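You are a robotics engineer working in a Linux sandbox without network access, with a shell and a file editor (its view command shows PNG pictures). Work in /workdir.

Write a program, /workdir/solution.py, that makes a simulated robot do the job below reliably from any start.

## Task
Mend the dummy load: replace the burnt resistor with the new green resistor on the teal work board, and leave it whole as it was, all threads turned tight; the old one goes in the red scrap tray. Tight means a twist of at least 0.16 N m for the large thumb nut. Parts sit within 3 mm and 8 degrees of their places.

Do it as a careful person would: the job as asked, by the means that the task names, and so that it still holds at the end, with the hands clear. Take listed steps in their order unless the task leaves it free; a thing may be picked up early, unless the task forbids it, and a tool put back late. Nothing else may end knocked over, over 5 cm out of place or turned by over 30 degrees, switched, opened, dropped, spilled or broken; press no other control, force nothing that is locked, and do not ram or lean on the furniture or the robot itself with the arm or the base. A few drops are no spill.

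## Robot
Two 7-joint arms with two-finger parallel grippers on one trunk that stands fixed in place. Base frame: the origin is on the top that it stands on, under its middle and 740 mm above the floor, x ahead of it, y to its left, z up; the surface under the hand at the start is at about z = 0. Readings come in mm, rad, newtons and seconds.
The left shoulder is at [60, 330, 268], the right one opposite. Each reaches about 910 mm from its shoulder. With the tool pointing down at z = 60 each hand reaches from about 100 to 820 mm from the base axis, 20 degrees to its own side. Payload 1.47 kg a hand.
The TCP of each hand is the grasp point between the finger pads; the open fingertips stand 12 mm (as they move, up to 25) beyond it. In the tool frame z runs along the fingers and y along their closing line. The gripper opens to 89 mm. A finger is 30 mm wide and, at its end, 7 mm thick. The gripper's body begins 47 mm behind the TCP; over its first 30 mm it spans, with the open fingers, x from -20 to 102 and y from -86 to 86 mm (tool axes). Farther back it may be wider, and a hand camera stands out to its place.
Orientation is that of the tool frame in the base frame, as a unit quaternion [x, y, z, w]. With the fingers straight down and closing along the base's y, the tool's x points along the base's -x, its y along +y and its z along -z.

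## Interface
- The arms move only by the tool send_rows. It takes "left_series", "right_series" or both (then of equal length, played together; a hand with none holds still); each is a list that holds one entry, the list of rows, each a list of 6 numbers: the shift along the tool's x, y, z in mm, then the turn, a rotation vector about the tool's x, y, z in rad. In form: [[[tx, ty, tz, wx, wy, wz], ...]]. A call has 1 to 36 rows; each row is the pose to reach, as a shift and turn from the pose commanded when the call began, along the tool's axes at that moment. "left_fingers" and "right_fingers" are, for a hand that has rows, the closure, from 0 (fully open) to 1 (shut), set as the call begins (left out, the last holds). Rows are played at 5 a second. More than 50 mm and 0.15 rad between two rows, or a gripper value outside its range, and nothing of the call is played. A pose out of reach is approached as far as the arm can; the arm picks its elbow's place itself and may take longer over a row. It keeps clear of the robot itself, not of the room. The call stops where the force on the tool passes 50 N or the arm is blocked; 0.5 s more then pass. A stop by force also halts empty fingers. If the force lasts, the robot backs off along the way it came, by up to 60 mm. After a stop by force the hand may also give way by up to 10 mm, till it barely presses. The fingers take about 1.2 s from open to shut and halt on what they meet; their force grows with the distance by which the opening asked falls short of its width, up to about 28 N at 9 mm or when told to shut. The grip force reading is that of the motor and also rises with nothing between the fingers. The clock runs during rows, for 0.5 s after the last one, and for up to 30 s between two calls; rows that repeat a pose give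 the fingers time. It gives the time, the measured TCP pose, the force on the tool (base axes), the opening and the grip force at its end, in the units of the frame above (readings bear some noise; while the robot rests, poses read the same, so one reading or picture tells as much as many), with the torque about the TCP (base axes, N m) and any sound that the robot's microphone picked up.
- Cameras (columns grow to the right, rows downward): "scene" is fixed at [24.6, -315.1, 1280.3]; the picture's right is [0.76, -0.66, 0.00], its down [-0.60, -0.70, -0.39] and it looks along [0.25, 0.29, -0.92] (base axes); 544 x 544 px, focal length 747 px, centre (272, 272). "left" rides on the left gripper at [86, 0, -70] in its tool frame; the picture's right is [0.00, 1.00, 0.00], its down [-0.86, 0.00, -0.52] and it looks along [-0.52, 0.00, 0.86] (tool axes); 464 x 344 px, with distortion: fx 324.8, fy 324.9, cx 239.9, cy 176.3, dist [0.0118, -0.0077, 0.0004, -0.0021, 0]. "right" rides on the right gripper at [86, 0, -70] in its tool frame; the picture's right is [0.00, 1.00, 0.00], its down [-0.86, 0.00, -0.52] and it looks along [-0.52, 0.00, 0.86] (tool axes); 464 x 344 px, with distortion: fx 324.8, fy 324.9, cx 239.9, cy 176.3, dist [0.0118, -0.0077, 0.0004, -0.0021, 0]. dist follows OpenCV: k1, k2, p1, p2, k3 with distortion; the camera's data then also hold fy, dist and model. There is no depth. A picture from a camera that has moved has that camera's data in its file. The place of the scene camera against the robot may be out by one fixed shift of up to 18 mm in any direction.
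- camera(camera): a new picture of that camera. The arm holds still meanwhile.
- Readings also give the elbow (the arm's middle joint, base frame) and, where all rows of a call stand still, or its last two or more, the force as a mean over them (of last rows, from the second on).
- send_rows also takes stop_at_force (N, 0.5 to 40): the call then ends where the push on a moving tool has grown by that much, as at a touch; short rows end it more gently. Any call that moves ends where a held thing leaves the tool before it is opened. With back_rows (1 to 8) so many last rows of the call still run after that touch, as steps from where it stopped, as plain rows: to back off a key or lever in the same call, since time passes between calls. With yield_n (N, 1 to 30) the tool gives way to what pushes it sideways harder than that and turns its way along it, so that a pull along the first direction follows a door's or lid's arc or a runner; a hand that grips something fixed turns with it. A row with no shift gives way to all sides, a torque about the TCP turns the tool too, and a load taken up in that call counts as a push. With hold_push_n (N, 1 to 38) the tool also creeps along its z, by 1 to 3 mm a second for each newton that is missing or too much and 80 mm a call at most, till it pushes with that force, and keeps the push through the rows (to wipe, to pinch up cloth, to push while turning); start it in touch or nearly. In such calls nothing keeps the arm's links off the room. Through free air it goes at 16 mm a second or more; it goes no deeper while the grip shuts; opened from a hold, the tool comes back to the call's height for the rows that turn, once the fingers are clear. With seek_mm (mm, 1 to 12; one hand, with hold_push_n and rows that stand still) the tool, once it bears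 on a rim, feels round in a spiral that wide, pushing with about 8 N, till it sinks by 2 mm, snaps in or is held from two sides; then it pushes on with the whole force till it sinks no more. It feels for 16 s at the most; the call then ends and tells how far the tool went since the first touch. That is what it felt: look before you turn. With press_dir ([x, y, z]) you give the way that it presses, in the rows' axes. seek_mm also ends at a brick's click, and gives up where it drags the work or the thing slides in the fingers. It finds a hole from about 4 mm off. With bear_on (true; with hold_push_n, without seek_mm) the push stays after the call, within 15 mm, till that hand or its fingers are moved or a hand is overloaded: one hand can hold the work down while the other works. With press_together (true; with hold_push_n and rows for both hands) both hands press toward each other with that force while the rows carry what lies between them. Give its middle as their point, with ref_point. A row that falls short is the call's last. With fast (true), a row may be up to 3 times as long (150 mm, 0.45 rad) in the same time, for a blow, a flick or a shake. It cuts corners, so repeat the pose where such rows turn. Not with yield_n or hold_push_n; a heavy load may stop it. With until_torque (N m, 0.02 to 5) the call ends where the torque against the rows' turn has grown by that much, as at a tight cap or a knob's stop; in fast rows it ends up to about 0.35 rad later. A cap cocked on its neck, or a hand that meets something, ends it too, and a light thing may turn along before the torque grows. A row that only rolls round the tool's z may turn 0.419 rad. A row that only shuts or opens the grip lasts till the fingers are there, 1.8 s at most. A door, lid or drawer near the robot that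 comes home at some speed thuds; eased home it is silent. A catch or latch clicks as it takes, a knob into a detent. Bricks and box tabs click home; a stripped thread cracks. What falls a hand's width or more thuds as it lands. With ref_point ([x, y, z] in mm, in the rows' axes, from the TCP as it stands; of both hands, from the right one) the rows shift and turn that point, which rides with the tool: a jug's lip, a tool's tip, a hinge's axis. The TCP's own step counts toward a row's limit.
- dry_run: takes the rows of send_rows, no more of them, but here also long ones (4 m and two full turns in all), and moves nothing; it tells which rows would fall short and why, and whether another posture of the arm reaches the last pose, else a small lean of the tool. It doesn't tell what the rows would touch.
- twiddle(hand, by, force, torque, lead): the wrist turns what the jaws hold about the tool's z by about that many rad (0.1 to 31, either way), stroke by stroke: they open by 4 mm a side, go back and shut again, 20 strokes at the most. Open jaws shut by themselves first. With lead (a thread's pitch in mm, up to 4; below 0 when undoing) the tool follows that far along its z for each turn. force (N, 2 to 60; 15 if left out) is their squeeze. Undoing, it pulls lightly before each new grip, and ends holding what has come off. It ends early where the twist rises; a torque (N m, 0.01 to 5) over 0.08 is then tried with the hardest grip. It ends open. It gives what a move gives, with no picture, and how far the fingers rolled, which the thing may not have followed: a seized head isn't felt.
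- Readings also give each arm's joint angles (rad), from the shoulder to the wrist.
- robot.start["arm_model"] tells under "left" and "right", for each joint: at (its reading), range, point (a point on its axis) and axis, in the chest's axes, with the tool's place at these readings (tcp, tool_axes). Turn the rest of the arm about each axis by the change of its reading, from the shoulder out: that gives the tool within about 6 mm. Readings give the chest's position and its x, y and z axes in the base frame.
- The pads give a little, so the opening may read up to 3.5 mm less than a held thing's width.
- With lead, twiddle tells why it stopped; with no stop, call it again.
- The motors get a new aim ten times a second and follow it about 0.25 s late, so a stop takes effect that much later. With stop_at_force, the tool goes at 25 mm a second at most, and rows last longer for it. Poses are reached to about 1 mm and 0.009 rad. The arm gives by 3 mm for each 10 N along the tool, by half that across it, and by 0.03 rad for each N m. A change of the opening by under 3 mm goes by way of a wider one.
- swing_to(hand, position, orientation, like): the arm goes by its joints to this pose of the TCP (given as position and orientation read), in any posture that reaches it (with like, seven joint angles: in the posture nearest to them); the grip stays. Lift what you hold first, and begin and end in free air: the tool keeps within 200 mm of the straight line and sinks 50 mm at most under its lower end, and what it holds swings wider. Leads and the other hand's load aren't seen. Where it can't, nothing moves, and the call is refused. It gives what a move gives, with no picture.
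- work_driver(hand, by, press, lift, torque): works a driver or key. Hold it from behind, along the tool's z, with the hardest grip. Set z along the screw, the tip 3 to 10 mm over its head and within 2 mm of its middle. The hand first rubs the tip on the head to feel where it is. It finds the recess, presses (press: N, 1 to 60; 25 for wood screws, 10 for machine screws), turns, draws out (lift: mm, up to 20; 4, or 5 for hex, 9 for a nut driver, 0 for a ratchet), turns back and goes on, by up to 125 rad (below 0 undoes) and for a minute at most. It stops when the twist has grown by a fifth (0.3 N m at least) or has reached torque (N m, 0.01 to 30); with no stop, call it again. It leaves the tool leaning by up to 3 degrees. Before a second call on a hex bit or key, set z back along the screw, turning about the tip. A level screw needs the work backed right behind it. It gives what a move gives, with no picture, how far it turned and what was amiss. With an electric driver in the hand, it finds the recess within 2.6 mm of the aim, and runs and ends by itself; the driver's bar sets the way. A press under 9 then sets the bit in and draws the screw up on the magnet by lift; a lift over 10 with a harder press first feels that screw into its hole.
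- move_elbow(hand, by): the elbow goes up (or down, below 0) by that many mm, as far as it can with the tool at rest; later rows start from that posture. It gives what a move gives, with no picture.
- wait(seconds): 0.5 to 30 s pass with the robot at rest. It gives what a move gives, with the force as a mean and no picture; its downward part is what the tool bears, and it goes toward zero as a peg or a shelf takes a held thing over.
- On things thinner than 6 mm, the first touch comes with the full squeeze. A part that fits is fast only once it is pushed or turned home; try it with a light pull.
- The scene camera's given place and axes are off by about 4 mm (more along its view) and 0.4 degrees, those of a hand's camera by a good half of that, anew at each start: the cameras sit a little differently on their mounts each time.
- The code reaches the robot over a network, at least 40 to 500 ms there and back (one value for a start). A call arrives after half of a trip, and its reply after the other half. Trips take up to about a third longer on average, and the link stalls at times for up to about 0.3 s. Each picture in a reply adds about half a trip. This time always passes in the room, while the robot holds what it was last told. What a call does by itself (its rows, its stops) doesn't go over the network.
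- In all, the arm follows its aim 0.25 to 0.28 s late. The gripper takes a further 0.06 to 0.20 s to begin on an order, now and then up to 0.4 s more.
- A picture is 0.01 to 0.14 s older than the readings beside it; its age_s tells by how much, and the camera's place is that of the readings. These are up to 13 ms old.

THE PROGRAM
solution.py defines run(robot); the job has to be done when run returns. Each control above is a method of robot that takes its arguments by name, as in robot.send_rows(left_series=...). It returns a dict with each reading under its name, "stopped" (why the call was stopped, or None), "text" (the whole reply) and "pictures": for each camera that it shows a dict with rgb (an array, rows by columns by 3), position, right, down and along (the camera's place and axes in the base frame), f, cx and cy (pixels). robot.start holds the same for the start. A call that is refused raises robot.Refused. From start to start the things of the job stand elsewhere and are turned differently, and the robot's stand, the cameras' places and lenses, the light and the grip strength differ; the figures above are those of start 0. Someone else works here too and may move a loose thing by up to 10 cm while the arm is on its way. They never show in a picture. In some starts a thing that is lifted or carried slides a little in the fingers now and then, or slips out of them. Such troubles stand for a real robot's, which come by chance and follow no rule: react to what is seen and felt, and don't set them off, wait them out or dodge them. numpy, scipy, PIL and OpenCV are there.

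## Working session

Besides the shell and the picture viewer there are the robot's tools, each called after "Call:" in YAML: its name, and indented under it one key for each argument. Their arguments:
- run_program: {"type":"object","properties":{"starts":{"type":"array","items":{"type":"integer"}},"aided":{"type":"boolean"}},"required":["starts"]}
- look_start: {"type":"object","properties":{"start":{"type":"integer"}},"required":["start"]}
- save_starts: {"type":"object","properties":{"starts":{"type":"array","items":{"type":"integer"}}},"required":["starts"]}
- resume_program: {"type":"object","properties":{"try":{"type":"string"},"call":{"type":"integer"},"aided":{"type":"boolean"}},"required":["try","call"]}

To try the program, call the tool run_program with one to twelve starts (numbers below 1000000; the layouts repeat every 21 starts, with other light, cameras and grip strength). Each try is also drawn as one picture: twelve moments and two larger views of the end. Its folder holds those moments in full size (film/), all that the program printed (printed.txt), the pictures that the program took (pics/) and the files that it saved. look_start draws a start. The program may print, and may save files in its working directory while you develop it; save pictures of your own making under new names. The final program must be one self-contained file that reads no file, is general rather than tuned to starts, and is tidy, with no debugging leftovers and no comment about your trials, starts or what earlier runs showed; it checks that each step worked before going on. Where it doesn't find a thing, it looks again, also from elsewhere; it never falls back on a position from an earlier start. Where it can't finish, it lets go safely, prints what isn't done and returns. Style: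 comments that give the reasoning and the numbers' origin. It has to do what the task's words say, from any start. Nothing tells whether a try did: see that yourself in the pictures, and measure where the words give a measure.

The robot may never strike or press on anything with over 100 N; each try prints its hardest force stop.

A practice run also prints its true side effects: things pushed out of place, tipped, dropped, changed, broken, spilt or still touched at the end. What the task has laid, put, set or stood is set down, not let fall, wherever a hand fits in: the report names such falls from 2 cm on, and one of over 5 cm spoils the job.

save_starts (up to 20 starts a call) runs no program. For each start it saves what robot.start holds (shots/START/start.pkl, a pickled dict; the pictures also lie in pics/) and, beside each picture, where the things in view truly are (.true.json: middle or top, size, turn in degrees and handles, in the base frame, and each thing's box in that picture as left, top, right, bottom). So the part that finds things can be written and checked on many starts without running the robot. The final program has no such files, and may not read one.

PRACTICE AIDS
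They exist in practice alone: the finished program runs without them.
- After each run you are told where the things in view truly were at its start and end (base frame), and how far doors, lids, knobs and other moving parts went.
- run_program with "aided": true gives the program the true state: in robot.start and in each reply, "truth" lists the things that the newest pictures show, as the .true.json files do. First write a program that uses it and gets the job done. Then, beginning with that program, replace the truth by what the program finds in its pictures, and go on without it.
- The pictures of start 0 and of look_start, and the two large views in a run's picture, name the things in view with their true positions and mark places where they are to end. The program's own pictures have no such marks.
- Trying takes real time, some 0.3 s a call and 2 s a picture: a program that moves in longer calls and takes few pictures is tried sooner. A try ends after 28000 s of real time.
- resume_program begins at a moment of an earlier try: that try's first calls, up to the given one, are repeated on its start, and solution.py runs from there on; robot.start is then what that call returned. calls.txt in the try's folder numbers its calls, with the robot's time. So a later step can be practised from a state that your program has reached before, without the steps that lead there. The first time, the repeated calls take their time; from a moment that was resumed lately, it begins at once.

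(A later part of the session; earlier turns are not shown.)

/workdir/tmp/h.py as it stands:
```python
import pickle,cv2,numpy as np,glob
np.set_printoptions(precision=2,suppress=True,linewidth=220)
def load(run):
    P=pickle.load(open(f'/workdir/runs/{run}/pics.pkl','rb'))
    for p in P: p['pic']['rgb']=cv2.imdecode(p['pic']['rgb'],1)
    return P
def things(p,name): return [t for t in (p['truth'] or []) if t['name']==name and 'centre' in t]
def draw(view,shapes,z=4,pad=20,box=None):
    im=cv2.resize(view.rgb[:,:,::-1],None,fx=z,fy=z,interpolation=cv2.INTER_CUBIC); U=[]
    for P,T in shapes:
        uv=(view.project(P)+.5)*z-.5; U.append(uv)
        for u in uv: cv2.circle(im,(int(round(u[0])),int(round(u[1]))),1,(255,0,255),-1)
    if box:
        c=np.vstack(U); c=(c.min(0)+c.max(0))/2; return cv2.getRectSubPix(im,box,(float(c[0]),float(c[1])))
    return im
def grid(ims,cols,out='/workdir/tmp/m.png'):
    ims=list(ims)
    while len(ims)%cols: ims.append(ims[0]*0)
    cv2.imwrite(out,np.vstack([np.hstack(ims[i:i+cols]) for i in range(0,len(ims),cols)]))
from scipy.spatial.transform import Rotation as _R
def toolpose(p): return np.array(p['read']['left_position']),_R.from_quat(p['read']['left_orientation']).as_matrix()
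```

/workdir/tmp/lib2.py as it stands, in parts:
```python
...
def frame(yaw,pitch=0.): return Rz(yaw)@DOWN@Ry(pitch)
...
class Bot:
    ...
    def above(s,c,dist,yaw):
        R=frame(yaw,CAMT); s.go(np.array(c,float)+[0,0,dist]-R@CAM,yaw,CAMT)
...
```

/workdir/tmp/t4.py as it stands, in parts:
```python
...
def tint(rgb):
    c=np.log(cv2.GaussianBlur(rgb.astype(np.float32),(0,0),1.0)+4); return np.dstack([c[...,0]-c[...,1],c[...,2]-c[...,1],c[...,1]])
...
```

View /workdir/tmp/m.png

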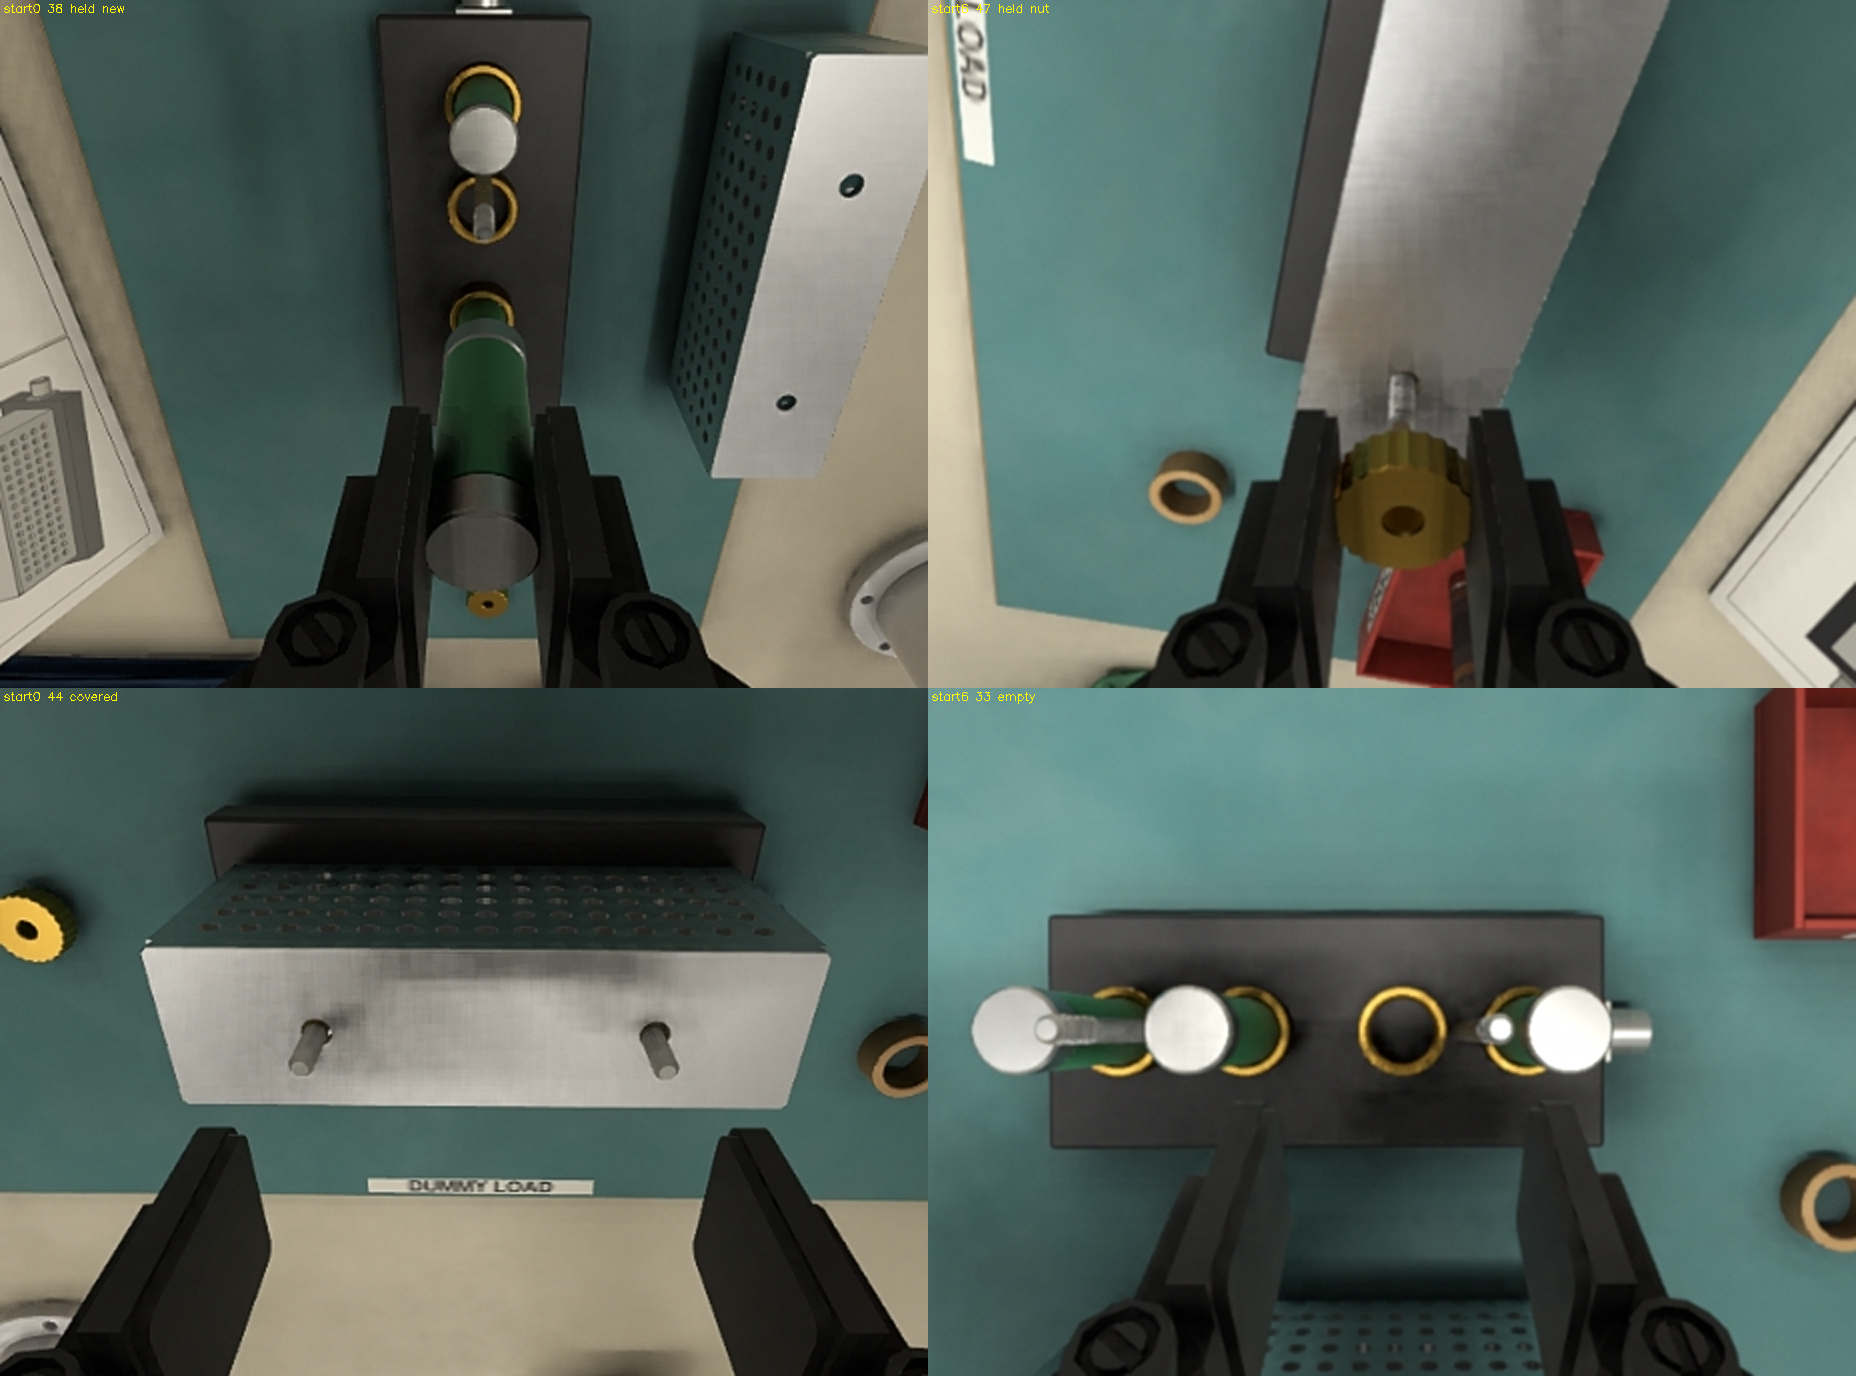

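```bash
mkdir -p /workdir/src; cd /workdir; cat > src/a_head.py <<'E'
"""Mend the dummy load: swap its burnt resistor for the new one and close it up again.

The left arm does the work, guided by its own camera; the right one is parked.
    1. Survey the board, and calibrate the hand camera on the load's two thumb nuts.
    2. Undo both nuts, lift off the cover, and lay them on free spots of the board.
    3. Tell the burnt resistor by its colour, pull it, and stand it in the scrap tray.
    4. Plug in the new one, put the cover back, run both nuts down and tighten them.
Things get moved and grips can slip, so every part is looked at again until the fingers shut on
it, is measured in the hand before it is put anywhere, and is sought anew if it is lost.

Units are mm, rad, N and N m; places are in the base frame. Sizes and heights were measured on
the parts; where the parts stand is always taken from the pictures.
"""
from collections import namedtuple

import cv2
import numpy as np
from scipy.optimize import least_squares
from scipy.spatial.transform import Rotation

UP = np.array([0.0, 0.0, 1.0])

# Heights above the table top.
BOARD_TOP = 9.0
TRAY_FLOOR = 13.0
BASE_TOP = 33.0       # the load's black base: resistors and cover stand on it
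SOCKET_RIM = 45.0
COVER_TOP = 103.0
STUD_TIP = 119.0

# The load's plan: offsets along its length from its middle.
BASE_SIZE = (180.0, 76.0)
STUDS = (-43.0, 43.0)
SOCKETS = (-62.0, -24.0, 24.0, 62.0)
THREAD_LENGTH = 6.0   # a nut rises this far before it comes off, by 1 mm a turn
PITCH = 1.0

# A part's middle, and its axis (round parts) or its long direction (oblong ones).
Pose = namedtuple("Pose", "centre axis")


class Trouble(Exception):
    """A step cannot be finished."""


class Slipped(Exception):
    """The part has left the fingers."""


def turn(vector):
    return Rotation.from_rotvec(vector).as_matrix()


def unit(vector):
    return vector / np.maximum(np.linalg.norm(vector, axis=-1, keepdims=True), 1e-9)


def heading(vector):
    return np.arctan2(vector[1], vector[0])


def level(angle):
    """The level unit vector of that heading."""
    return np.array([np.cos(angle), np.sin(angle), 0.0])


def at_height(point, z):
    return np.array([point[0], point[1], z], float)


def gap(a, b):
    """Distance as seen from above."""
    return np.linalg.norm(np.asarray(a)[..., :2] - np.asarray(b)[..., :2], axis=-1)


def wrap(angle):
    return (angle + np.pi) % (2 * np.pi) - np.pi

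E
cat > src/b_vision.py <<'E'

# ---------------------------------------------------------------------------------------------
# Pictures
# ---------------------------------------------------------------------------------------------

def tints(rgb):
    """log(R/G), log(B/G) and log G of each pixel. Light and colour cast only shift these."""
    log = np.log(cv2.GaussianBlur(np.asarray(rgb, np.float32), (0, 0), 1.0) + 4)
    return np.dstack([log[..., 0] - log[..., 1], log[..., 2] - log[..., 1], log[..., 1]])


def teal(tint):
    """The board under any light: about (-0.37, 0); green cloth has far less blue."""
    return (tint[..., 0] < -0.2) & (np.abs(tint[..., 1]) < 0.17)


# Tests on the tints less the board's own. In these terms the table reads (0.41, -0.11), bare
# metal (0.36, 0), brass (0.59, -0.83), the tray (1.1, -0.07), a good resistor (-0.3, -0.43) and
# the burnt one (0.45, -0.1). Brass pales in glare, so its bound slants; that keeps out tan.
COLOURS = {
    "board": lambda r, b, light: (np.abs(r) < 0.14) & (np.abs(b) < 0.1),
    "table": lambda r, b, light: (np.abs(r - 0.41) < 0.08) & (np.abs(b + 0.12) < 0.06) & (light > -0.3),
    "brass": lambda r, b, light: (r > 0.2) & (b < -0.3) & (b < 0.3 - 1.4 * r),
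    "green": lambda r, b, light: (r < 0.08) & (b < -0.18),
    "red": lambda r, b, light: (r > 0.75) & (b > -0.3),
    "silver": lambda r, b, light: (np.abs(r - 0.35) < 0.1) & (np.abs(b) < 0.055) & (light > -0.45),
    "burnt": lambda r, b, light: (r > 0.2) & (r < 0.75) & (b > -0.33) & (b < 0.05) & (light < 0.15),
}


class View:
    """A picture with the place and the axes (columns right, down, along) of its camera."""

    def __init__(self, picture, eye, axes, board_tint=None):
        self.eye, self.axes = eye, axes
        self.focal = np.array([picture["f"], picture.get("fy", picture["f"])], float)
        self.middle = np.array([picture["cx"], picture["cy"]], float)
        self.dist = np.array(picture.get("dist", np.zeros(5)), float)
        rgb = np.asarray(picture["rgb"])
        self.size = np.array(rgb.shape[1::-1])
        self.lab = cv2.GaussianBlur(cv2.cvtColor(rgb.astype(np.float32) / 255, cv2.COLOR_RGB2Lab), (0, 0), 0.7)
        self.tint = tints(rgb)
        self.board_tint = board_tint
        self.masks = {}

    def project(self, points):
        local = (np.asarray(points, float) - self.eye) @ self.axes
        x, y = np.moveaxis(local[..., :2] / np.maximum(local[..., 2:], 1), -1, 0)
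        k1, k2, p1, p2, k3 = self.dist
        r2 = x * x + y * y
        near = r2 < 1.5  # the lens model only holds inside the picture
        radial = k1 * r2 + k2 * r2 ** 2 + k3 * r2 ** 3
        dx = x * radial + 2 * p1 * x * y + p2 * (r2 + 2 * x * x)
        dy = y * radial + 2 * p2 * x * y + p1 * (r2 + 2 * y * y)
        return np.stack([x + near * dx, y + near * dy], -1) * self.focal + self.middle

    def on_level(self, pixels, z):
        """Where the rays of these pixels meet the level z."""
        pixels = np.asarray(pixels, float)
        flat = ((pixels - self.middle) / self.focal).reshape(-1, 1, 2)
        flat = cv2.undistortPoints(flat, np.eye(3), self.dist)[:, 0]
        rays = np.c_[flat, np.ones(len(flat))] @ self.axes.T
        return (self.eye + rays * (z - self.eye[2]) / rays[:, 2:]).reshape(pixels.shape[:-1] + (3,))

    def shows(self, pixels, margin=2):
        return np.all((pixels >= margin) & (pixels <= self.size - 1 - margin), axis=-1)

    def mask(self, colour):
        if colour not in self.masks:
            self.masks[colour] = COLOURS[colour](*np.moveaxis(self.tint - self.board_tint, -1, 0))
        return self.masks[colour]

    def has(self, colour, points):
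        """Which of these points are in the picture and show that colour."""
        pixels = self.project(points)
        column, row = np.moveaxis(np.clip(np.rint(pixels), 0, self.size - 1).astype(int), -1, 0)
        return self.mask(colour)[row, column] & self.shows(pixels)

    def blobs(self, colour, thinnest):
        """Outlines of the patches of a colour, with strands under `thinnest` pixels cut off."""
        kernel = cv2.getStructuringElement(cv2.MORPH_ELLIPSE, (thinnest, thinnest))
        mask = cv2.morphologyEx(self.mask(colour).astype(np.uint8), cv2.MORPH_OPEN, kernel)
        outlines, _ = cv2.findContours(mask, cv2.RETR_EXTERNAL, cv2.CHAIN_APPROX_SIMPLE)
        return [outline for outline in outlines if cv2.contourArea(outline) > 25]

    def hull(self, points):
        return cv2.convexHull(np.clip(self.project(points), -2000, 2000).astype(np.float32))

    def match(self, kind, pose):
        """0 to 1: how well the part's colour fills its outline at that pose, and ends there."""
        body = np.zeros(self.size[::-1], np.uint8)
        cv2.fillConvexPoly(body, np.rint(self.hull(kind.corners(pose)) * 16).astype(np.int32), 1, shift=4)
        area = int(body.sum())
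        if area < 25:
            return 0.0
        rim = 2 * int(0.15 * np.sqrt(area) + 1) + 1
        mask = self.mask(kind.colour)
        inside = np.count_nonzero(mask & (body > 0))
        around = np.count_nonzero(mask & (cv2.dilate(body, np.ones((rim, rim), np.uint8)) > body))
        return inside / (area + around)

    def edges(self, points, tangents, reach):
        """For each point of an outline the colour edge within `reach` pixels across it.

        Returns the edges' pixels, the directions searched, and weights from the contrast.
        """
        pixels = self.project(points)
        along = unit(self.project(points + 0.1 * tangents) - pixels)
        across = along[:, ::-1] * [1, -1]
        steps = np.arange(-reach - 1, reach + 1.01, 0.5)
        profile = 0
        for side in (-1, 0, 1):
            where = (pixels + side * along)[:, None] + steps[:, None] * across[:, None]
            profile = profile + cv2.remap(self.lab, where.astype(np.float32), None, cv2.INTER_LINEAR,
                                          borderMode=cv2.BORDER_REPLICATE) / 3
        slope = np.linalg.norm(profile[:, 2:] - profile[:, :-2], axis=-1)
        before, here, after, steps = slope[:, :-2], slope[:, 1:-1], slope[:, 2:], steps[2:-2]
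        peak = (here >= before) & (here > after)
        best = np.arange(len(peak)), np.argmax(peak * np.sqrt(here) * np.exp(-0.5 * (steps / reach) ** 2), 1)
        a, b, c = before[best], here[best], after[best]
        offset = steps[best[1]] + 0.25 * np.clip((a - c) / np.minimum(a - 2 * b + c, -1e-6), -2, 2)
        # Grain alone makes slopes of about 1 Lab unit a pixel; from 5 on an edge is certain.
        weight = np.clip((b - 1) / 4, 0, 1) * peak[best] * self.shows(pixels, reach / 2 + 2)
        return pixels + offset[:, None] * across, across, weight


def centroid(outline):
    moments = cv2.moments(outline)
    return np.array([moments["m10"], moments["m01"]]) / max(moments["m00"], 1e-9)


def fit(view, outline, pose, shift, tilt=(0, 0, 0), frame=np.eye(3), reaches=(8, 6, 4, 3, 2, 2)):
    """Move a pose until outline(eye, pose) lies on the picture's edges.

    shift (mm) and tilt (degrees) say how far it may be off along and about the axes of `frame`.
    Returns the pose and the share of the outline that found an edge within a pixel.
    """
    slack = np.r_[shift, np.radians(tilt)]
    free = np.diag(slack)[:, slack > 0]

    def posed(x):
        change = free @ x
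        return Pose(pose.centre + frame @ change[:3], turn(frame @ change[3:]) @ pose.axis)

    def drawn(x):
        points, tangents = zip(*outline(view.eye, posed(x)))
        return np.vstack(points), np.vstack(tangents)

    x = np.zeros(free.shape[1])
    for reach in reaches:
        points, tangents = drawn(x)
        edge, across, weight = view.edges(points, tangents, reach)
        miss = np.sum((view.project(points) - edge) * across, 1)
        moved = [np.sum((view.project(drawn(x + 1e-3 * e)[0]) - edge) * across, 1) for e in np.eye(len(x))]
        jacobian = (np.array(moved) - miss).T / 1e-3
        step = np.zeros(len(x))
        for _ in range(8):  # Gauss-Newton, with less and less weight on edges that disagree
            trust = weight / (1 + ((miss + jacobian @ step) / (reach / 4)) ** 2)
            step = np.linalg.solve(jacobian.T @ (trust[:, None] * jacobian) + np.eye(len(x)),
                                   -jacobian.T @ (trust * miss) - x)
        x = x + step
    seen = view.shows(edge)
    return posed(x), np.sum(seen & (weight > 0.3) & (np.abs(miss + jacobian @ step) < 1)) / max(seen.sum(), 1)


# ---------------------------------------------------------------------------------------------
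# Shapes. An outline is a list of (points, tangents).
# ---------------------------------------------------------------------------------------------

def segment(a, b, count):
    return a + (np.arange(count)[:, None] + 0.5) / count * (b - a), np.tile(unit(b - a), (count, 1))


def arc(centre, axis, toward, radius, count, spread=np.pi):
    """The part of a circle that lies within `spread` of the direction `toward`."""
    u = toward + [1e-6, 2e-6, 3e-6]
    u = unit(u - axis * (u @ axis))
    v = np.cross(axis, u)
    angle = (2 * (np.arange(count)[:, None] + 0.5) / count - 1) * spread
    return centre + radius * (np.cos(angle) * u + np.sin(angle) * v), np.cos(angle) * v - np.sin(angle) * u


def rectangle(pose, size):
    across = unit(np.cross(UP, pose.axis))
    return np.array([pose.centre + a * size[0] / 2 * pose.axis + b * size[1] / 2 * across
                     for a, b in ((1, 1), (-1, 1), (-1, -1), (1, -1))])


def sides(pose, size):
    corners = rectangle(pose, size)
    return [segment(corners[i - 1], corners[i], int(size[1 - i % 2] / 5)) for i in range(4)]


class Round:
    """A cylinder whose middle `band` mm are coloured. Upright, its middle is `stand` high."""

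    def __init__(self, colour, radius, length, band, stand, bore=0.0):
        self.colour, self.radius, self.length = colour, radius, length
        self.band, self.stand, self.bore = band, stand, bore
        self.thinnest = 3

    def corners(self, pose):
        ring = arc(pose.centre, pose.axis, np.ones(3), self.radius, 20)[0]
        return np.vstack([ring + end * self.band / 2 * pose.axis for end in (-1, 1)])

    def outline(self, eye, pose):
        toward = eye - pose.centre
        axis = pose.axis if toward @ pose.axis > 0 else -pose.axis
        aside = toward - axis * (toward @ axis)
        spread = np.arccos(min(0.99, self.radius / np.linalg.norm(aside + 1e-6)))  # of the side in view
        near, far = pose.centre + axis * self.length / 2, pose.centre - axis * self.length / 2
        lines = [arc(near, axis, aside, self.radius, 36), arc(far, axis, aside, self.radius, 14, spread)]
        for sign in (-1, 1):
            flank = turn(sign * spread * axis) @ unit(aside) * self.radius
            lines.append(segment(far + flank, near + flank, max(2, int(self.length / 5))))
            if self.band < self.length:
                lines.append(arc(pose.centre + sign * self.band / 2 * axis, axis, aside, self.radius, 14, spread))
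        if self.bore:
            lines.append(arc(near, axis, aside, self.bore, 16))
        return lines

    def rests(self, long_way):
        """(height of the middle, axis) of each way it can rest, given its patch's long way."""
        lying = long_way if self.band > 2 * self.radius else np.cross(UP, long_way)
        return [(self.stand, UP), (self.radius, lying)]


class Oblong:
    """A box whose top, and whose sides down to `depth`, are coloured. The pose is its top's."""

    def __init__(self, colour, size, stand, depth=0.0, holes=()):
        self.colour, self.size, self.stand, self.depth, self.holes = colour, size, stand, depth, holes
        self.thinnest = 9

    def corners(self, pose):
        top = rectangle(pose, self.size)
        return np.vstack([top, top - self.depth * UP])

    def outline(self, eye, pose):
        normal = np.cross(pose.axis, unit(np.cross(UP, pose.axis)))
        holes = [arc(pose.centre + offset * pose.axis, normal, pose.axis, 3.75, 16) for offset in self.holes]
        return sides(pose, self.size) + holes

    def rests(self, long_way):
        return [(self.stand, long_way)]


# A nut is seen and held by its knurled disc, which stands on a narrow collar 4.8 mm high.
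NUT = Round("brass", radius=12.5, length=9.2, band=9.2, stand=9.4, bore=3.65)
RESISTOR = Round("green", radius=9.5, length=64.0, band=42.0, stand=32.0)
BURNT = Round("burnt", radius=9.5, length=64.0, band=64.0, stand=32.0)
COVER = Oblong("silver", size=(164.0, 46.0), stand=70.0, holes=STUDS)  # its sides only mirror the board
TRAY = Oblong("red", size=(110.0, 84.0), stand=26.0, depth=26.0)


def sightings(view, kind, floors):
    """(match, pose, floor) for each patch of the kind's colour, floor height and way to rest."""
    found = []
    for blob in view.blobs(kind.colour, kind.thinnest):
        middle = centroid(blob)
        for floor in floors:
            plan = view.on_level(blob[:, 0], floor + kind.stand)[:, :2].astype(np.float32)
            _, (length, width), angle = cv2.minAreaRect(plan)
            for height, axis in kind.rests(level(np.radians(angle + 90 * (width > length)))):
                z = floor + height
                pose = Pose(view.on_level(middle, z), axis)
                # In perspective a patch's centroid is not quite the part's middle.
                hull = view.hull(kind.corners(pose))
                pose = Pose(2 * pose.centre - view.on_level(centroid(hull), z), axis)
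                if 0.4 < cv2.contourArea(blob) / max(cv2.contourArea(hull), 1) < 1.7:
                    found.append((view.match(kind, pose), pose, floor))
    return sorted(found, key=lambda sighting: -sighting[0])

E
cat > tmp/h2.py <<'E'
import sys; sys.path.insert(0,'/workdir/tmp')
from h import *
exec(open('/workdir/src/a_head.py').read()+open('/workdir/src/b_vision.py').read())
CA=turn([0,-np.arctan2(0.5171,0.8559),0])@np.array([[0,-1,0],[1,0,0],[0,0,1.]])
def mkview(p,mount,bt):
    t,R=toolpose(p); v=View(p['pic'],t+R@(np.array([86,0,-70])+mount[:3]),R@turn(mount[3:]/1000)@CA,bt); v.tool=t,R; return v
def setup(run):
    P=load(run); t=tints(P[0]['pic']['rgb']); bt=np.median(t[teal(t)],0)
    C=[p for p in P if p['tag'] in('cal','survey')]
    nuts=sorted([np.array(t['centre'],float) for t in things(C[2],'large thumb nut')],key=lambda p:p[1]); obs=[]
    for p in C:
        v=mkview(p,np.zeros(6),bt)
        for m,pose,f in sightings(v,NUT,[103]):
            if m<0.55 or pose.axis[2]<0.5: continue
            k=int(np.argmin([gap(pose.centre,n) for n in nuts]))
            if gap(pose.centre,nuts[k])>10: continue
            pose,q=fit(v,NUT.outline,pose,(3,3,0))
            if q>0.6: obs.append((v,k,v.project(pose.centre)))
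    def res(x):
        r=[]
        for v,k,uv in obs:
            t,R=v.tool; v.eye=t+R@(np.array([86,0,-70])+x[:3]); v.axes=R@turn(x[3:6]/1000)@CA
            r.append((v.project(np.r_[x[6+2*k:8+2*k],112.4])-uv)/0.3)
        return np.r_[np.ravel(r),x[:3]/2.5,x[3:6]/5]
    o=least_squares(res,np.r_[np.zeros(6),nuts[0][:2],nuts[1][:2]]); x=o.x
    return P,x[:6],bt,(len(obs),x[6:8]-nuts[0][:2],x[8:]-nuts[1][:2])
E
cat > tmp/t5.py <<'E'
from h2 import *
import time
D={}
for s in range(12):
    t0=time.time(); P,mount,bt,info=setup(f'008_start{s}'); print(s,mount,info,'%.1fs'%(time.time()-t0)); D[s]=(mount,bt)
    for p in P[:2]:
        v=mkview(p,mount,bt)
        for kind,name,fl,dz in((NUT,'large thumb nut',[103,9],2.4),(RESISTOR,'green resistor',[9],0),(COVER,'vented cover',[33,9],35),(TRAY,'red scrap tray',[9],13),(BURNT,'burnt resistor',[9],0)):
            out=[]
            for m,pose,f in sightings(v,kind,fl)[:4]:
                T=things(p,name); e=min([pose.centre-np.array(t['centre'])-dz*UP for t in T],key=np.linalg.norm) if T else pose.centre
                if m>0.45: out.append('%.2f %s%s'%(m,e.round().astype(int),'' if pose.axis[2] or kind in(COVER,TRAY) else 'L'))
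            if s in(0,5,7,8,11) and out: print('    ',name[:9],out)
pickle.dump(D,open('/workdir/tmp/cal008.pkl','wb'))
E
cd tmp; python t5.py
```

```text
0 [-3.21 -0.5  -1.12  1.66  1.35 -4.01] (14, array([-0.05,  0.12]), array([-0.18, -0.12])) 0.7s
     large thu ['0.84 [0 0 0]', '0.79 [0 0 0]', '0.69 [ -2 -43 -94]', '0.66 [ -2 -19 -94]']
     vented co ['0.78 [-1  1  0]', '0.68 [ -1  -6 -24]', '0.67 [186  35 -24]', '0.66 [175  40   0]']
     burnt res ['0.74 [598  54  18]L', '0.50 [579 208  18]L']
     large thu ['0.85 [0 0 0]', '0.82 [0 0 0]', '0.67 [ -3  43 -94]', '0.66 [ -2  19 -94]']
     vented co ['0.77 [ 0 -1  0]', '0.68 [ -1   7 -24]', '0.67 [187 -11 -24]', '0.66 [176 -18   0]']
     red scrap ['0.92 [1 0 0]']
     burnt res ['0.71 [597  65  18]L', '0.50 [309 -85  41]', '0.46 [579 214  18]L']
1 [-1.85 -0.57 -0.3   2.86 -3.68  1.87] (14, array([-0.22,  0.46]), array([-0.04, -0.02])) 0.7s
2 [ 1.04 -1.7   1.3   0.88  0.66 -2.49] (14, array([ 0.09, -0.24]), array([-0.07,  0.07])) 0.7s
3 [ 1.63 -0.62 -3.65 -3.25  3.66  2.12] (14, array([-0.07,  0.1 ]), array([-0.07,  0.12])) 0.6s
4 [-3.22  0.94  1.76  0.61 -1.39  0.06] (14, array([-0.01,  0.4 ]), array([-0.04,  0.22])) 0.6s
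5 [-1.2   0.93 -0.4   1.21  0.78 -2.34] (14, array([-0.14,  0.18]), array([-0.18, -0.02])) 0.7s
     large thu ['0.81 [0 0 0]', '0.78 [0 0 0]', '0.70 [ -2 -43 -94]', '0.67 [ -3 -18 -94]']
     vented co ['0.79 [-1  1  0]', '0.68 [172  72   0]', '0.68 [ -1  -6 -24]']
     red scrap ['0.65 [3 9 0]']
     burnt res ['0.74 [595  67  18]L', '0.54 [599 -65  18]L', '0.47 [572 213  18]L']
     large thu ['0.81 [0 0 0]', '0.81 [0 0 0]', '0.69 [ -3  44 -94]', '0.68 [ -3  20 -94]']
     vented co ['0.75 [-1 -1  0]', '0.66 [ -1   7 -24]', '0.66 [183   8 -24]', '0.64 [171   0   0]']
     red scrap ['0.90 [-1  1  0]']
     burnt res ['0.69 [593  80  18]L', '0.56 [598 -51  18]L', '0.53 [ 308 -135   41]']
6 [-2.29  0.73 -0.73 -3.68 -3.92  1.15] (14, array([-0.07, -0.39]), array([0.16, 0.12])) 0.7s
7 [ 0.17 -1.76 -1.77 -3.33  1.88  5.42] (14, array([-0.04,  0.32]), array([0.14, 0.03])) 0.7s
     large thu ['0.79 [0 0 0]', '0.74 [0 0 0]', '0.74 [ -2 -43 -94]', '0.69 [ -2 -19 -94]']
     vented co ['0.80 [0 1 0]', '0.68 [ -1  -7 -24]', '0.63 [190  39 -24]', '0.62 [178  43   0]']
     burnt res ['0.73 [600 -20  18]L', '0.49 [590 135  18]L', '0.46 [ 599 -145   18]L']
     large thu ['0.82 [0 0 0]', '0.79 [0 0 0]', '0.69 [ -3  43 -94]', '0.68 [ -3  19 -94]']
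     vented co ['0.79 [0 0 0]', '0.66 [ -1   7 -24]', '0.63 [190   3 -24]', '0.63 [178  -5   0]']
     red scrap ['0.93 [0 1 0]']
     burnt res ['0.72 [601  -6  18]L', '0.50 [ 308 -184   41]', '0.47 [588 137  18]L']
8 [-4.32 -2.03 -0.23  4.68  3.1  -2.09] (14, array([-0.08,  0.3 ]), array([0.1 , 0.18])) 0.7s
     large thu ['0.79 [0 0 0]', '0.74 [ -1 -44 -94]', '0.72 [0 0 0]', '0.70 [ -2 -19 -94]']
     vented co ['0.77 [-1  2  0]', '0.68 [171  34   0]', '0.68 [182  28 -24]', '0.67 [ -1  -6 -24]']
     burnt res ['0.47 [577 145  18]L']
     large thu ['0.80 [0 0 0]', '0.75 [0 0 0]', '0.71 [ -1  43 -94]', '0.70 [ -1  18 -94]']
     vented co ['0.78 [0 0 0]', '0.66 [170 -32   0]', '0.65 [ -1   7 -24]']
     red scrap ['0.93 [1 0 0]']
     burnt res ['0.73 [593   6  18]L', '0.48 [577 151  18]L']
9 [-2.72 -0.08  0.37 -1.85  4.24  1.47] (14, array([0.05, 0.09]), array([0.02, 0.37])) 0.8s
10 [ 0.99  1.61 -2.6   2.82  1.18 -0.94] (14, array([-0.12,  0.15]), array([0.01, 0.23])) 0.7s
11 [ 1.33  0.54 -2.9  -3.6   2.07 -3.34] (14, array([-0.2 ,  0.29]), array([-0.14, -0.1 ])) 0.7s
     large thu ['0.82 [0 0 0]', '0.74 [0 0 0]', '0.72 [ -3 -42 -94]', '0.69 [ -3 -18 -94]']
     vented co ['0.77 [-1  2  0]', '0.68 [ -2  -6 -24]', '0.67 [190  55 -24]', '0.66 [178  58   0]']
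     burnt res ['0.72 [551  59  18]L', '0.45 [551 -67  18]L', '0.45 [538 213  18]L']
     large thu ['0.78 [0 0 0]', '0.77 [0 0 0]', '0.70 [ -3  43 -94]', '0.69 [ -3  19 -94]']
     green res ['0.49 [-1 -8  0]']
     vented co ['0.75 [-1  4  0]', '0.68 [ -1  12 -24]', '0.64 [188   3 -24]', '0.63 [177  -4   0]']
     red scrap ['0.95 [0 1 0]']
     burnt res ['0.73 [549  69  18]L', '0.51 [ 259 -134   41]', '0.48 [534 200  18]L']
```

```bash
cd /workdir; python - <<'E'
s=open('src/b_vision.py').read()
s=s.replace('''    def hull(self, points):
        return cv2.convexHull(np.clip(self.project(points), -2000, 2000).astype(np.float32))

''','''    def patch(self, kind, pose):
        """The pixels that would show the part's colour, were it at that pose."""
        patch = np.zeros(self.size[::-1], np.uint8)
        for value, corners in kind.layers(self.eye, pose):
            hull = cv2.convexHull(np.rint(np.clip(self.project(corners), -2000, 2000) * 16).astype(np.int32))
            cv2.fillConvexPoly(patch, hull, value, shift=4)
        return patch

''')
s=s.replace('''        body = np.zeros(self.size[::-1], np.uint8)
        cv2.fillConvexPoly(body, np.rint(self.hull(kind.corners(pose)) * 16).astype(np.int32), 1, shift=4)
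        area = int(body.sum())
''','''        body = self.patch(kind, pose)
        area = np.count_nonzero(body)
''')
s=s.replace('''def centroid(outline):
    moments = cv2.moments(outline)
''','''def centroid(shape):
    moments = cv2.moments(shape)
''')
s=s.replace('''    def corners(self, pose):
        ring = arc(pose.centre, pose.axis, np.ones(3), self.radius, 20)[0]
        return np.vstack([ring + end * self.band / 2 * pose.axis for end in (-1, 1)])
''','''    def layers(self, eye, pose):
        """The coloured band, and the nearer end cap that hides some of it."""
        axis = pose.axis if (eye - pose.centre) @ pose.axis > 0 else -pose.axis
        ring = arc(pose.centre, axis, np.ones(3), self.radius, 20)[0]
        far, near, end = (ring + offset / 2 * axis for offset in (-self.band, self.band, self.length))
        layers = [(1, np.vstack([far, near]))]
        return layers + [(0, np.vstack([near, end]))] if self.band < self.length else layers
''')
s=s.replace('''    def corners(self, pose):
        top = rectangle(pose, self.size)
        return np.vstack([top, top - self.depth * UP])
''','''    def layers(self, eye, pose):
        top = rectangle(pose, self.size)
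        return [(1, np.vstack([top, top - self.depth * UP]))]
''')
s=s.replace('''                # In perspective a patch's centroid is not quite the part's middle.
                hull = view.hull(kind.corners(pose))
                pose = Pose(2 * pose.centre - view.on_level(centroid(hull), z), axis)
                if 0.4 < cv2.contourArea(blob) / max(cv2.contourArea(hull), 1) < 1.7:
                    found.append((view.match(kind, pose), pose, floor))
''','''                patch = view.patch(kind, pose)
                if 0.3 < cv2.contourArea(blob) / max(np.count_nonzero(patch), 1) < 1.8:
                    # The patch's centroid is not quite the part's middle: take the difference out.
                    pose = Pose(2 * pose.centre - view.on_level(centroid(patch), z), axis)
                    found.append((view.match(kind, pose), pose, floor))
''')
open('src/b_vision.py','w').write(s)
E
cat > tmp/t6.py <<'E'
from h2 import *
D=pickle.load(open('cal008.pkl','rb')); ims=[]
dims=[]
for s in range(12):
    P=load(f'008_start{s}'); mount,bt=D[s]; out=[]
    for p in P:
        if p['tag'] in('survey','pre new'):
            v=mkview(p,mount,bt)
            for m,pose,f in sightings(v,RESISTOR,[9])[:2]:
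                T=things(p,'green resistor')
                if not T: continue
                t=min(T,key=lambda t:gap(pose.centre,t['centre'])); e=pose.centre-t['centre']
                if m>0.4 and np.linalg.norm(e)<40:
                    o='%s %.2f %s%s'%(p['tag'][:3],m,e.round().astype(int),'' if pose.axis[2] else 'L')
                    if p['tag']=='pre new' and pose.axis[2]:
                        p2,q=fit(v,RESISTOR.outline,pose,(3,3,0)); o+=' fit %s %.2f'%(p2.centre-t['centre'],q); ims.append(draw(v,RESISTOR.outline(v.eye,p2),box=(300,400)))
                    out.append(o)
    print(s,out)
grid(ims,6)
E
cd tmp; python t6.py
```

```text
Traceback (most recent call last):
  File "/workdir/tmp/t6.py", line 16, in <module>
    p2,q=fit(v,RESISTOR.outline,pose,(3,3,0)); o+=' fit %s %.2f'%(p2.centre-t['centre'],q); ims.append(draw(v,RESISTOR.outline(v.eye,p2),box=(300,400)))
                                                                                                       ~~~~^^^^^^^^^^^^^^^^^^^^^^^^^^^^^^^^^^^^^^^^^^^^
  File "/workdir/tmp/h.py", line 9, in draw
    im=cv2.resize(view.rgb[:,:,::-1],None,fx=z,fy=z,interpolation=cv2.INTER_CUBIC); U=[]
                  ^^^^^^^^
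AttributeError: 'View' object has no attribute 'rgb'
```

View /workdir/tmp/m.png

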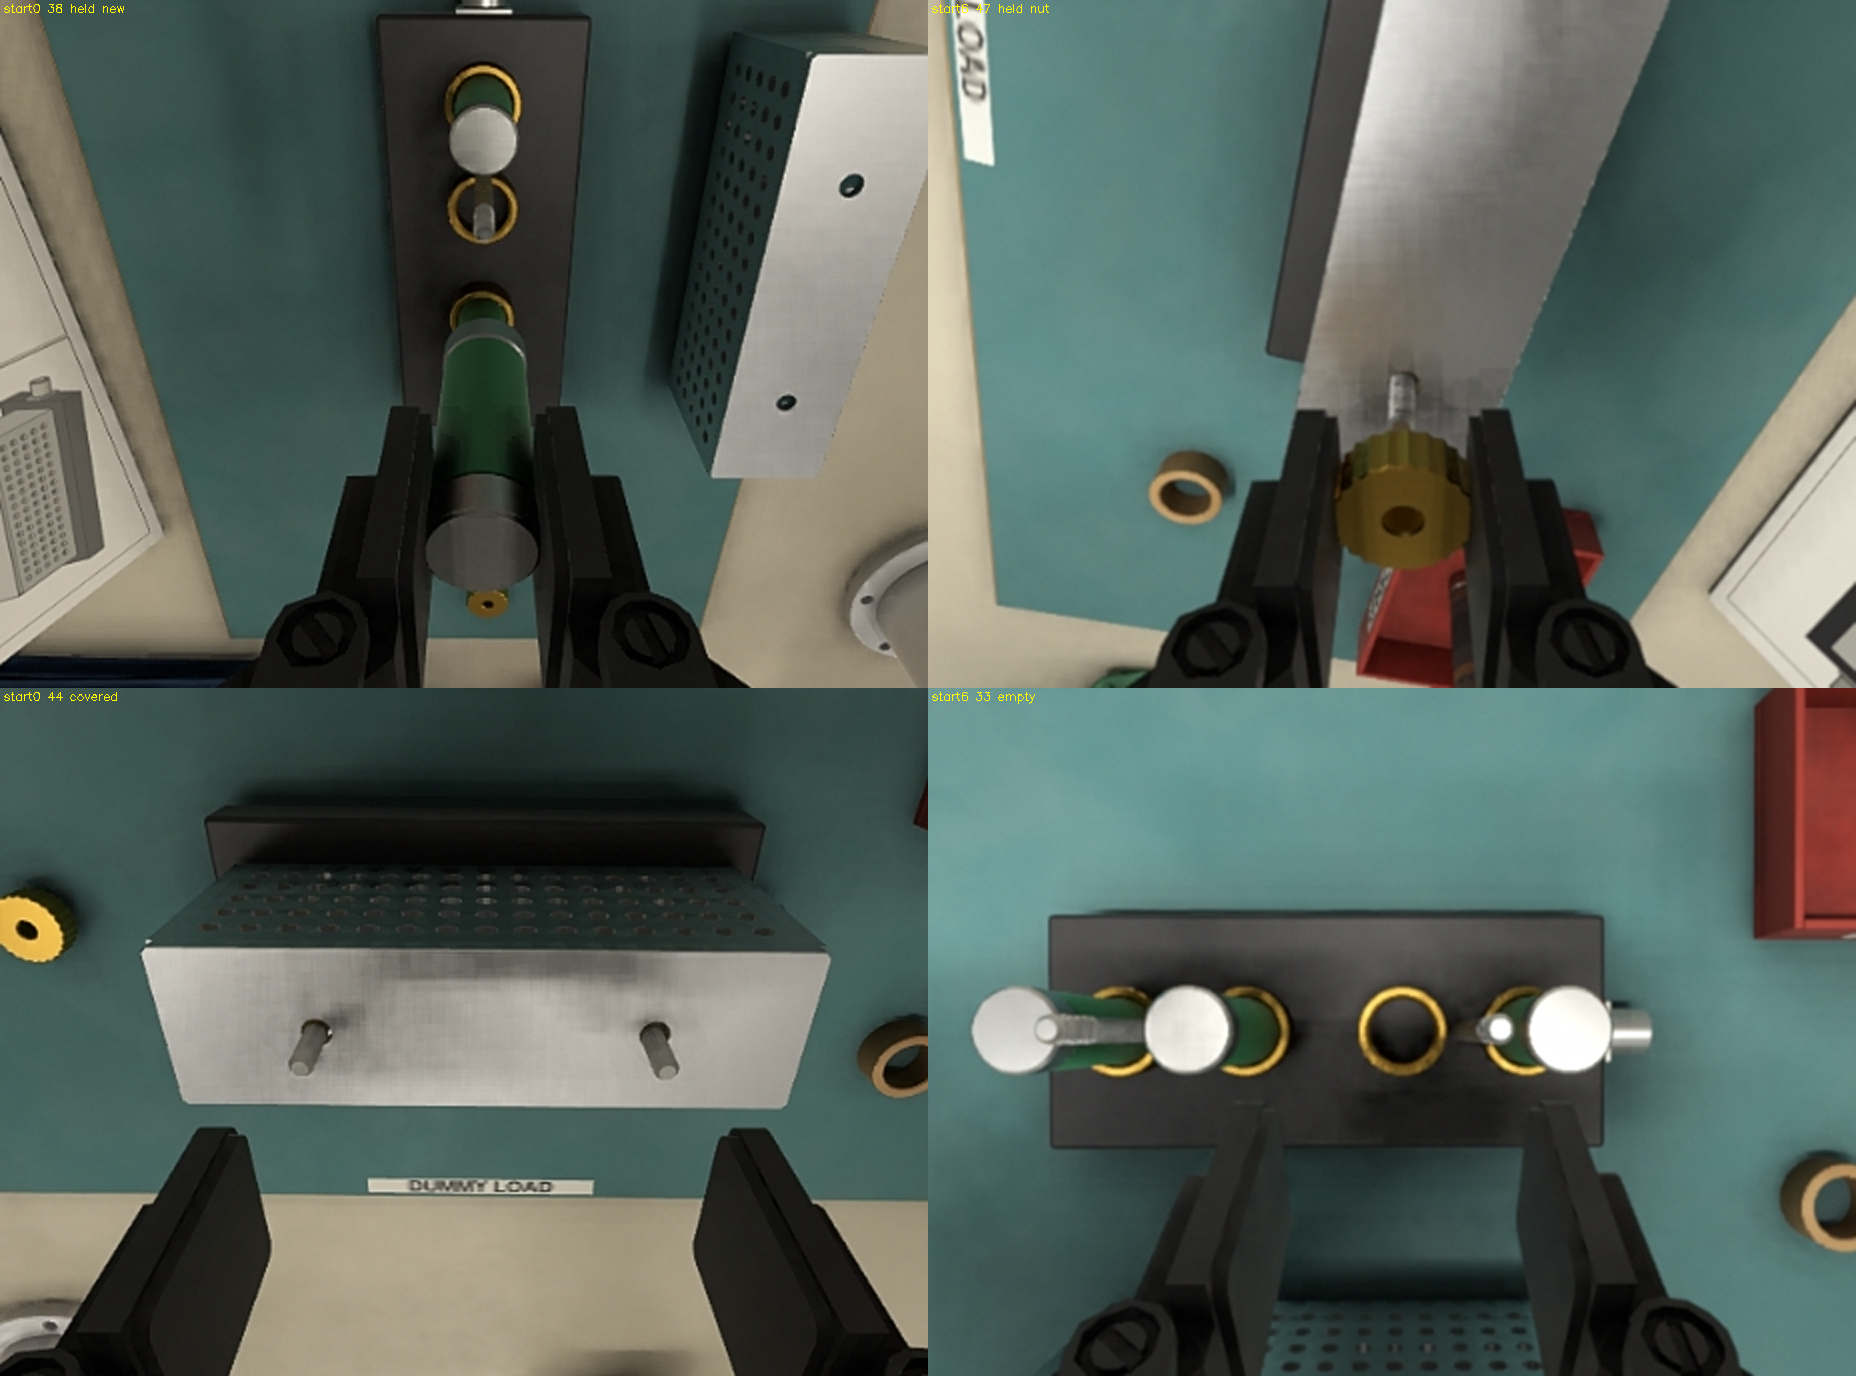

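```bash
cd /workdir/tmp; sed -i 's/v.tool=t,R; return v/v.tool=t,R; v.rgb=p["pic"]["rgb"]; return v/' h2.py; python t6.py
```

```text
0 ['sur 0.64 [1 1 0]', 'pre 0.86 [1 0 0] fit [ 0.12 -0.29  0.  ] 0.75']
1 ['sur 0.62 [1 1 0]', 'pre 0.82 [ 18  18 -24] fit [ 13.14  13.47 -24.  ] 0.39', 'pre 0.77 [1 0 0] fit [ 0.01 -0.06  0.  ] 0.70']
2 ['sur 0.62 [0 1 0]', 'sur 0.57 [ 0 -1  0]', 'pre 0.86 [0 0 0] fit [-0.11 -0.24  0.  ] 0.75', 'pre 0.76 [ 15  23 -24] fit [ 15.16  25.84 -24.  ] 0.38']
3 ['sur 0.77 [0 1 0]', 'sur 0.49 [  0   2 -22]L', 'pre 0.87 [1 0 0] fit [ 0.37 -0.32  0.  ] 0.84', 'pre 0.80 [ -6   3 -24] fit [ -5.57   3.47 -24.  ] 0.31']
4 ['sur 0.61 [0 1 0]', 'sur 0.58 [0 0 0]', 'pre 0.85 [0 0 0] fit [-0.16 -0.16  0.  ] 0.85', 'pre 0.79 [ 16  27 -24] fit [ 17.04  30.   -24.  ] 0.41']
5 ['sur 0.74 [0 0 0]', 'pre 0.83 [1 0 0] fit [ 0.42 -0.2   0.  ] 0.77', 'pre 0.46 [  1   1 -22]L']
6 ['sur 0.77 [ 0 -1  0]', 'pre 0.85 [1 0 0] fit [0.32 0.24 0.  ] 0.71', 'pre 0.47 [  1   1 -22]L']
7 ['sur 0.72 [0 0 0]', 'sur 0.55 [0 0 0]', 'pre 0.88 [0 1 0] fit [ 0.09 -0.17  0.  ] 0.82', 'pre 0.75 [-13   9 -24] fit [-14.75  11.05 -24.  ] 0.33']
8 ['pre 0.86 [0 1 0] fit [0.15 0.09 0.  ] 0.77', 'pre 0.79 [ 14   5 -24] fit [ 14.43   4.35 -24.  ] 0.52']
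9 ['sur 0.67 [0 0 0]', 'pre 0.87 [0 1 0] fit [-0.03  0.12  0.  ] 0.76', 'pre 0.80 [-11  15 -24] fit [-11.94  16.83 -24.  ] 0.27']
10 ['pre 0.85 [0 0 0] fit [-0.11  0.03  0.  ] 0.78', 'pre 0.74 [ 15  14 -24] fit [ 14.35  16.16 -24.  ] 0.40']
11 ['sur 0.77 [0 1 0]', 'sur 0.51 [  0   1 -22]L', 'pre 0.88 [0 1 0] fit [-0.05 -0.1   0.  ] 0.77', 'pre 0.67 [ -4   6 -24] fit [ -4.52   5.13 -24.  ] 0.35']
```

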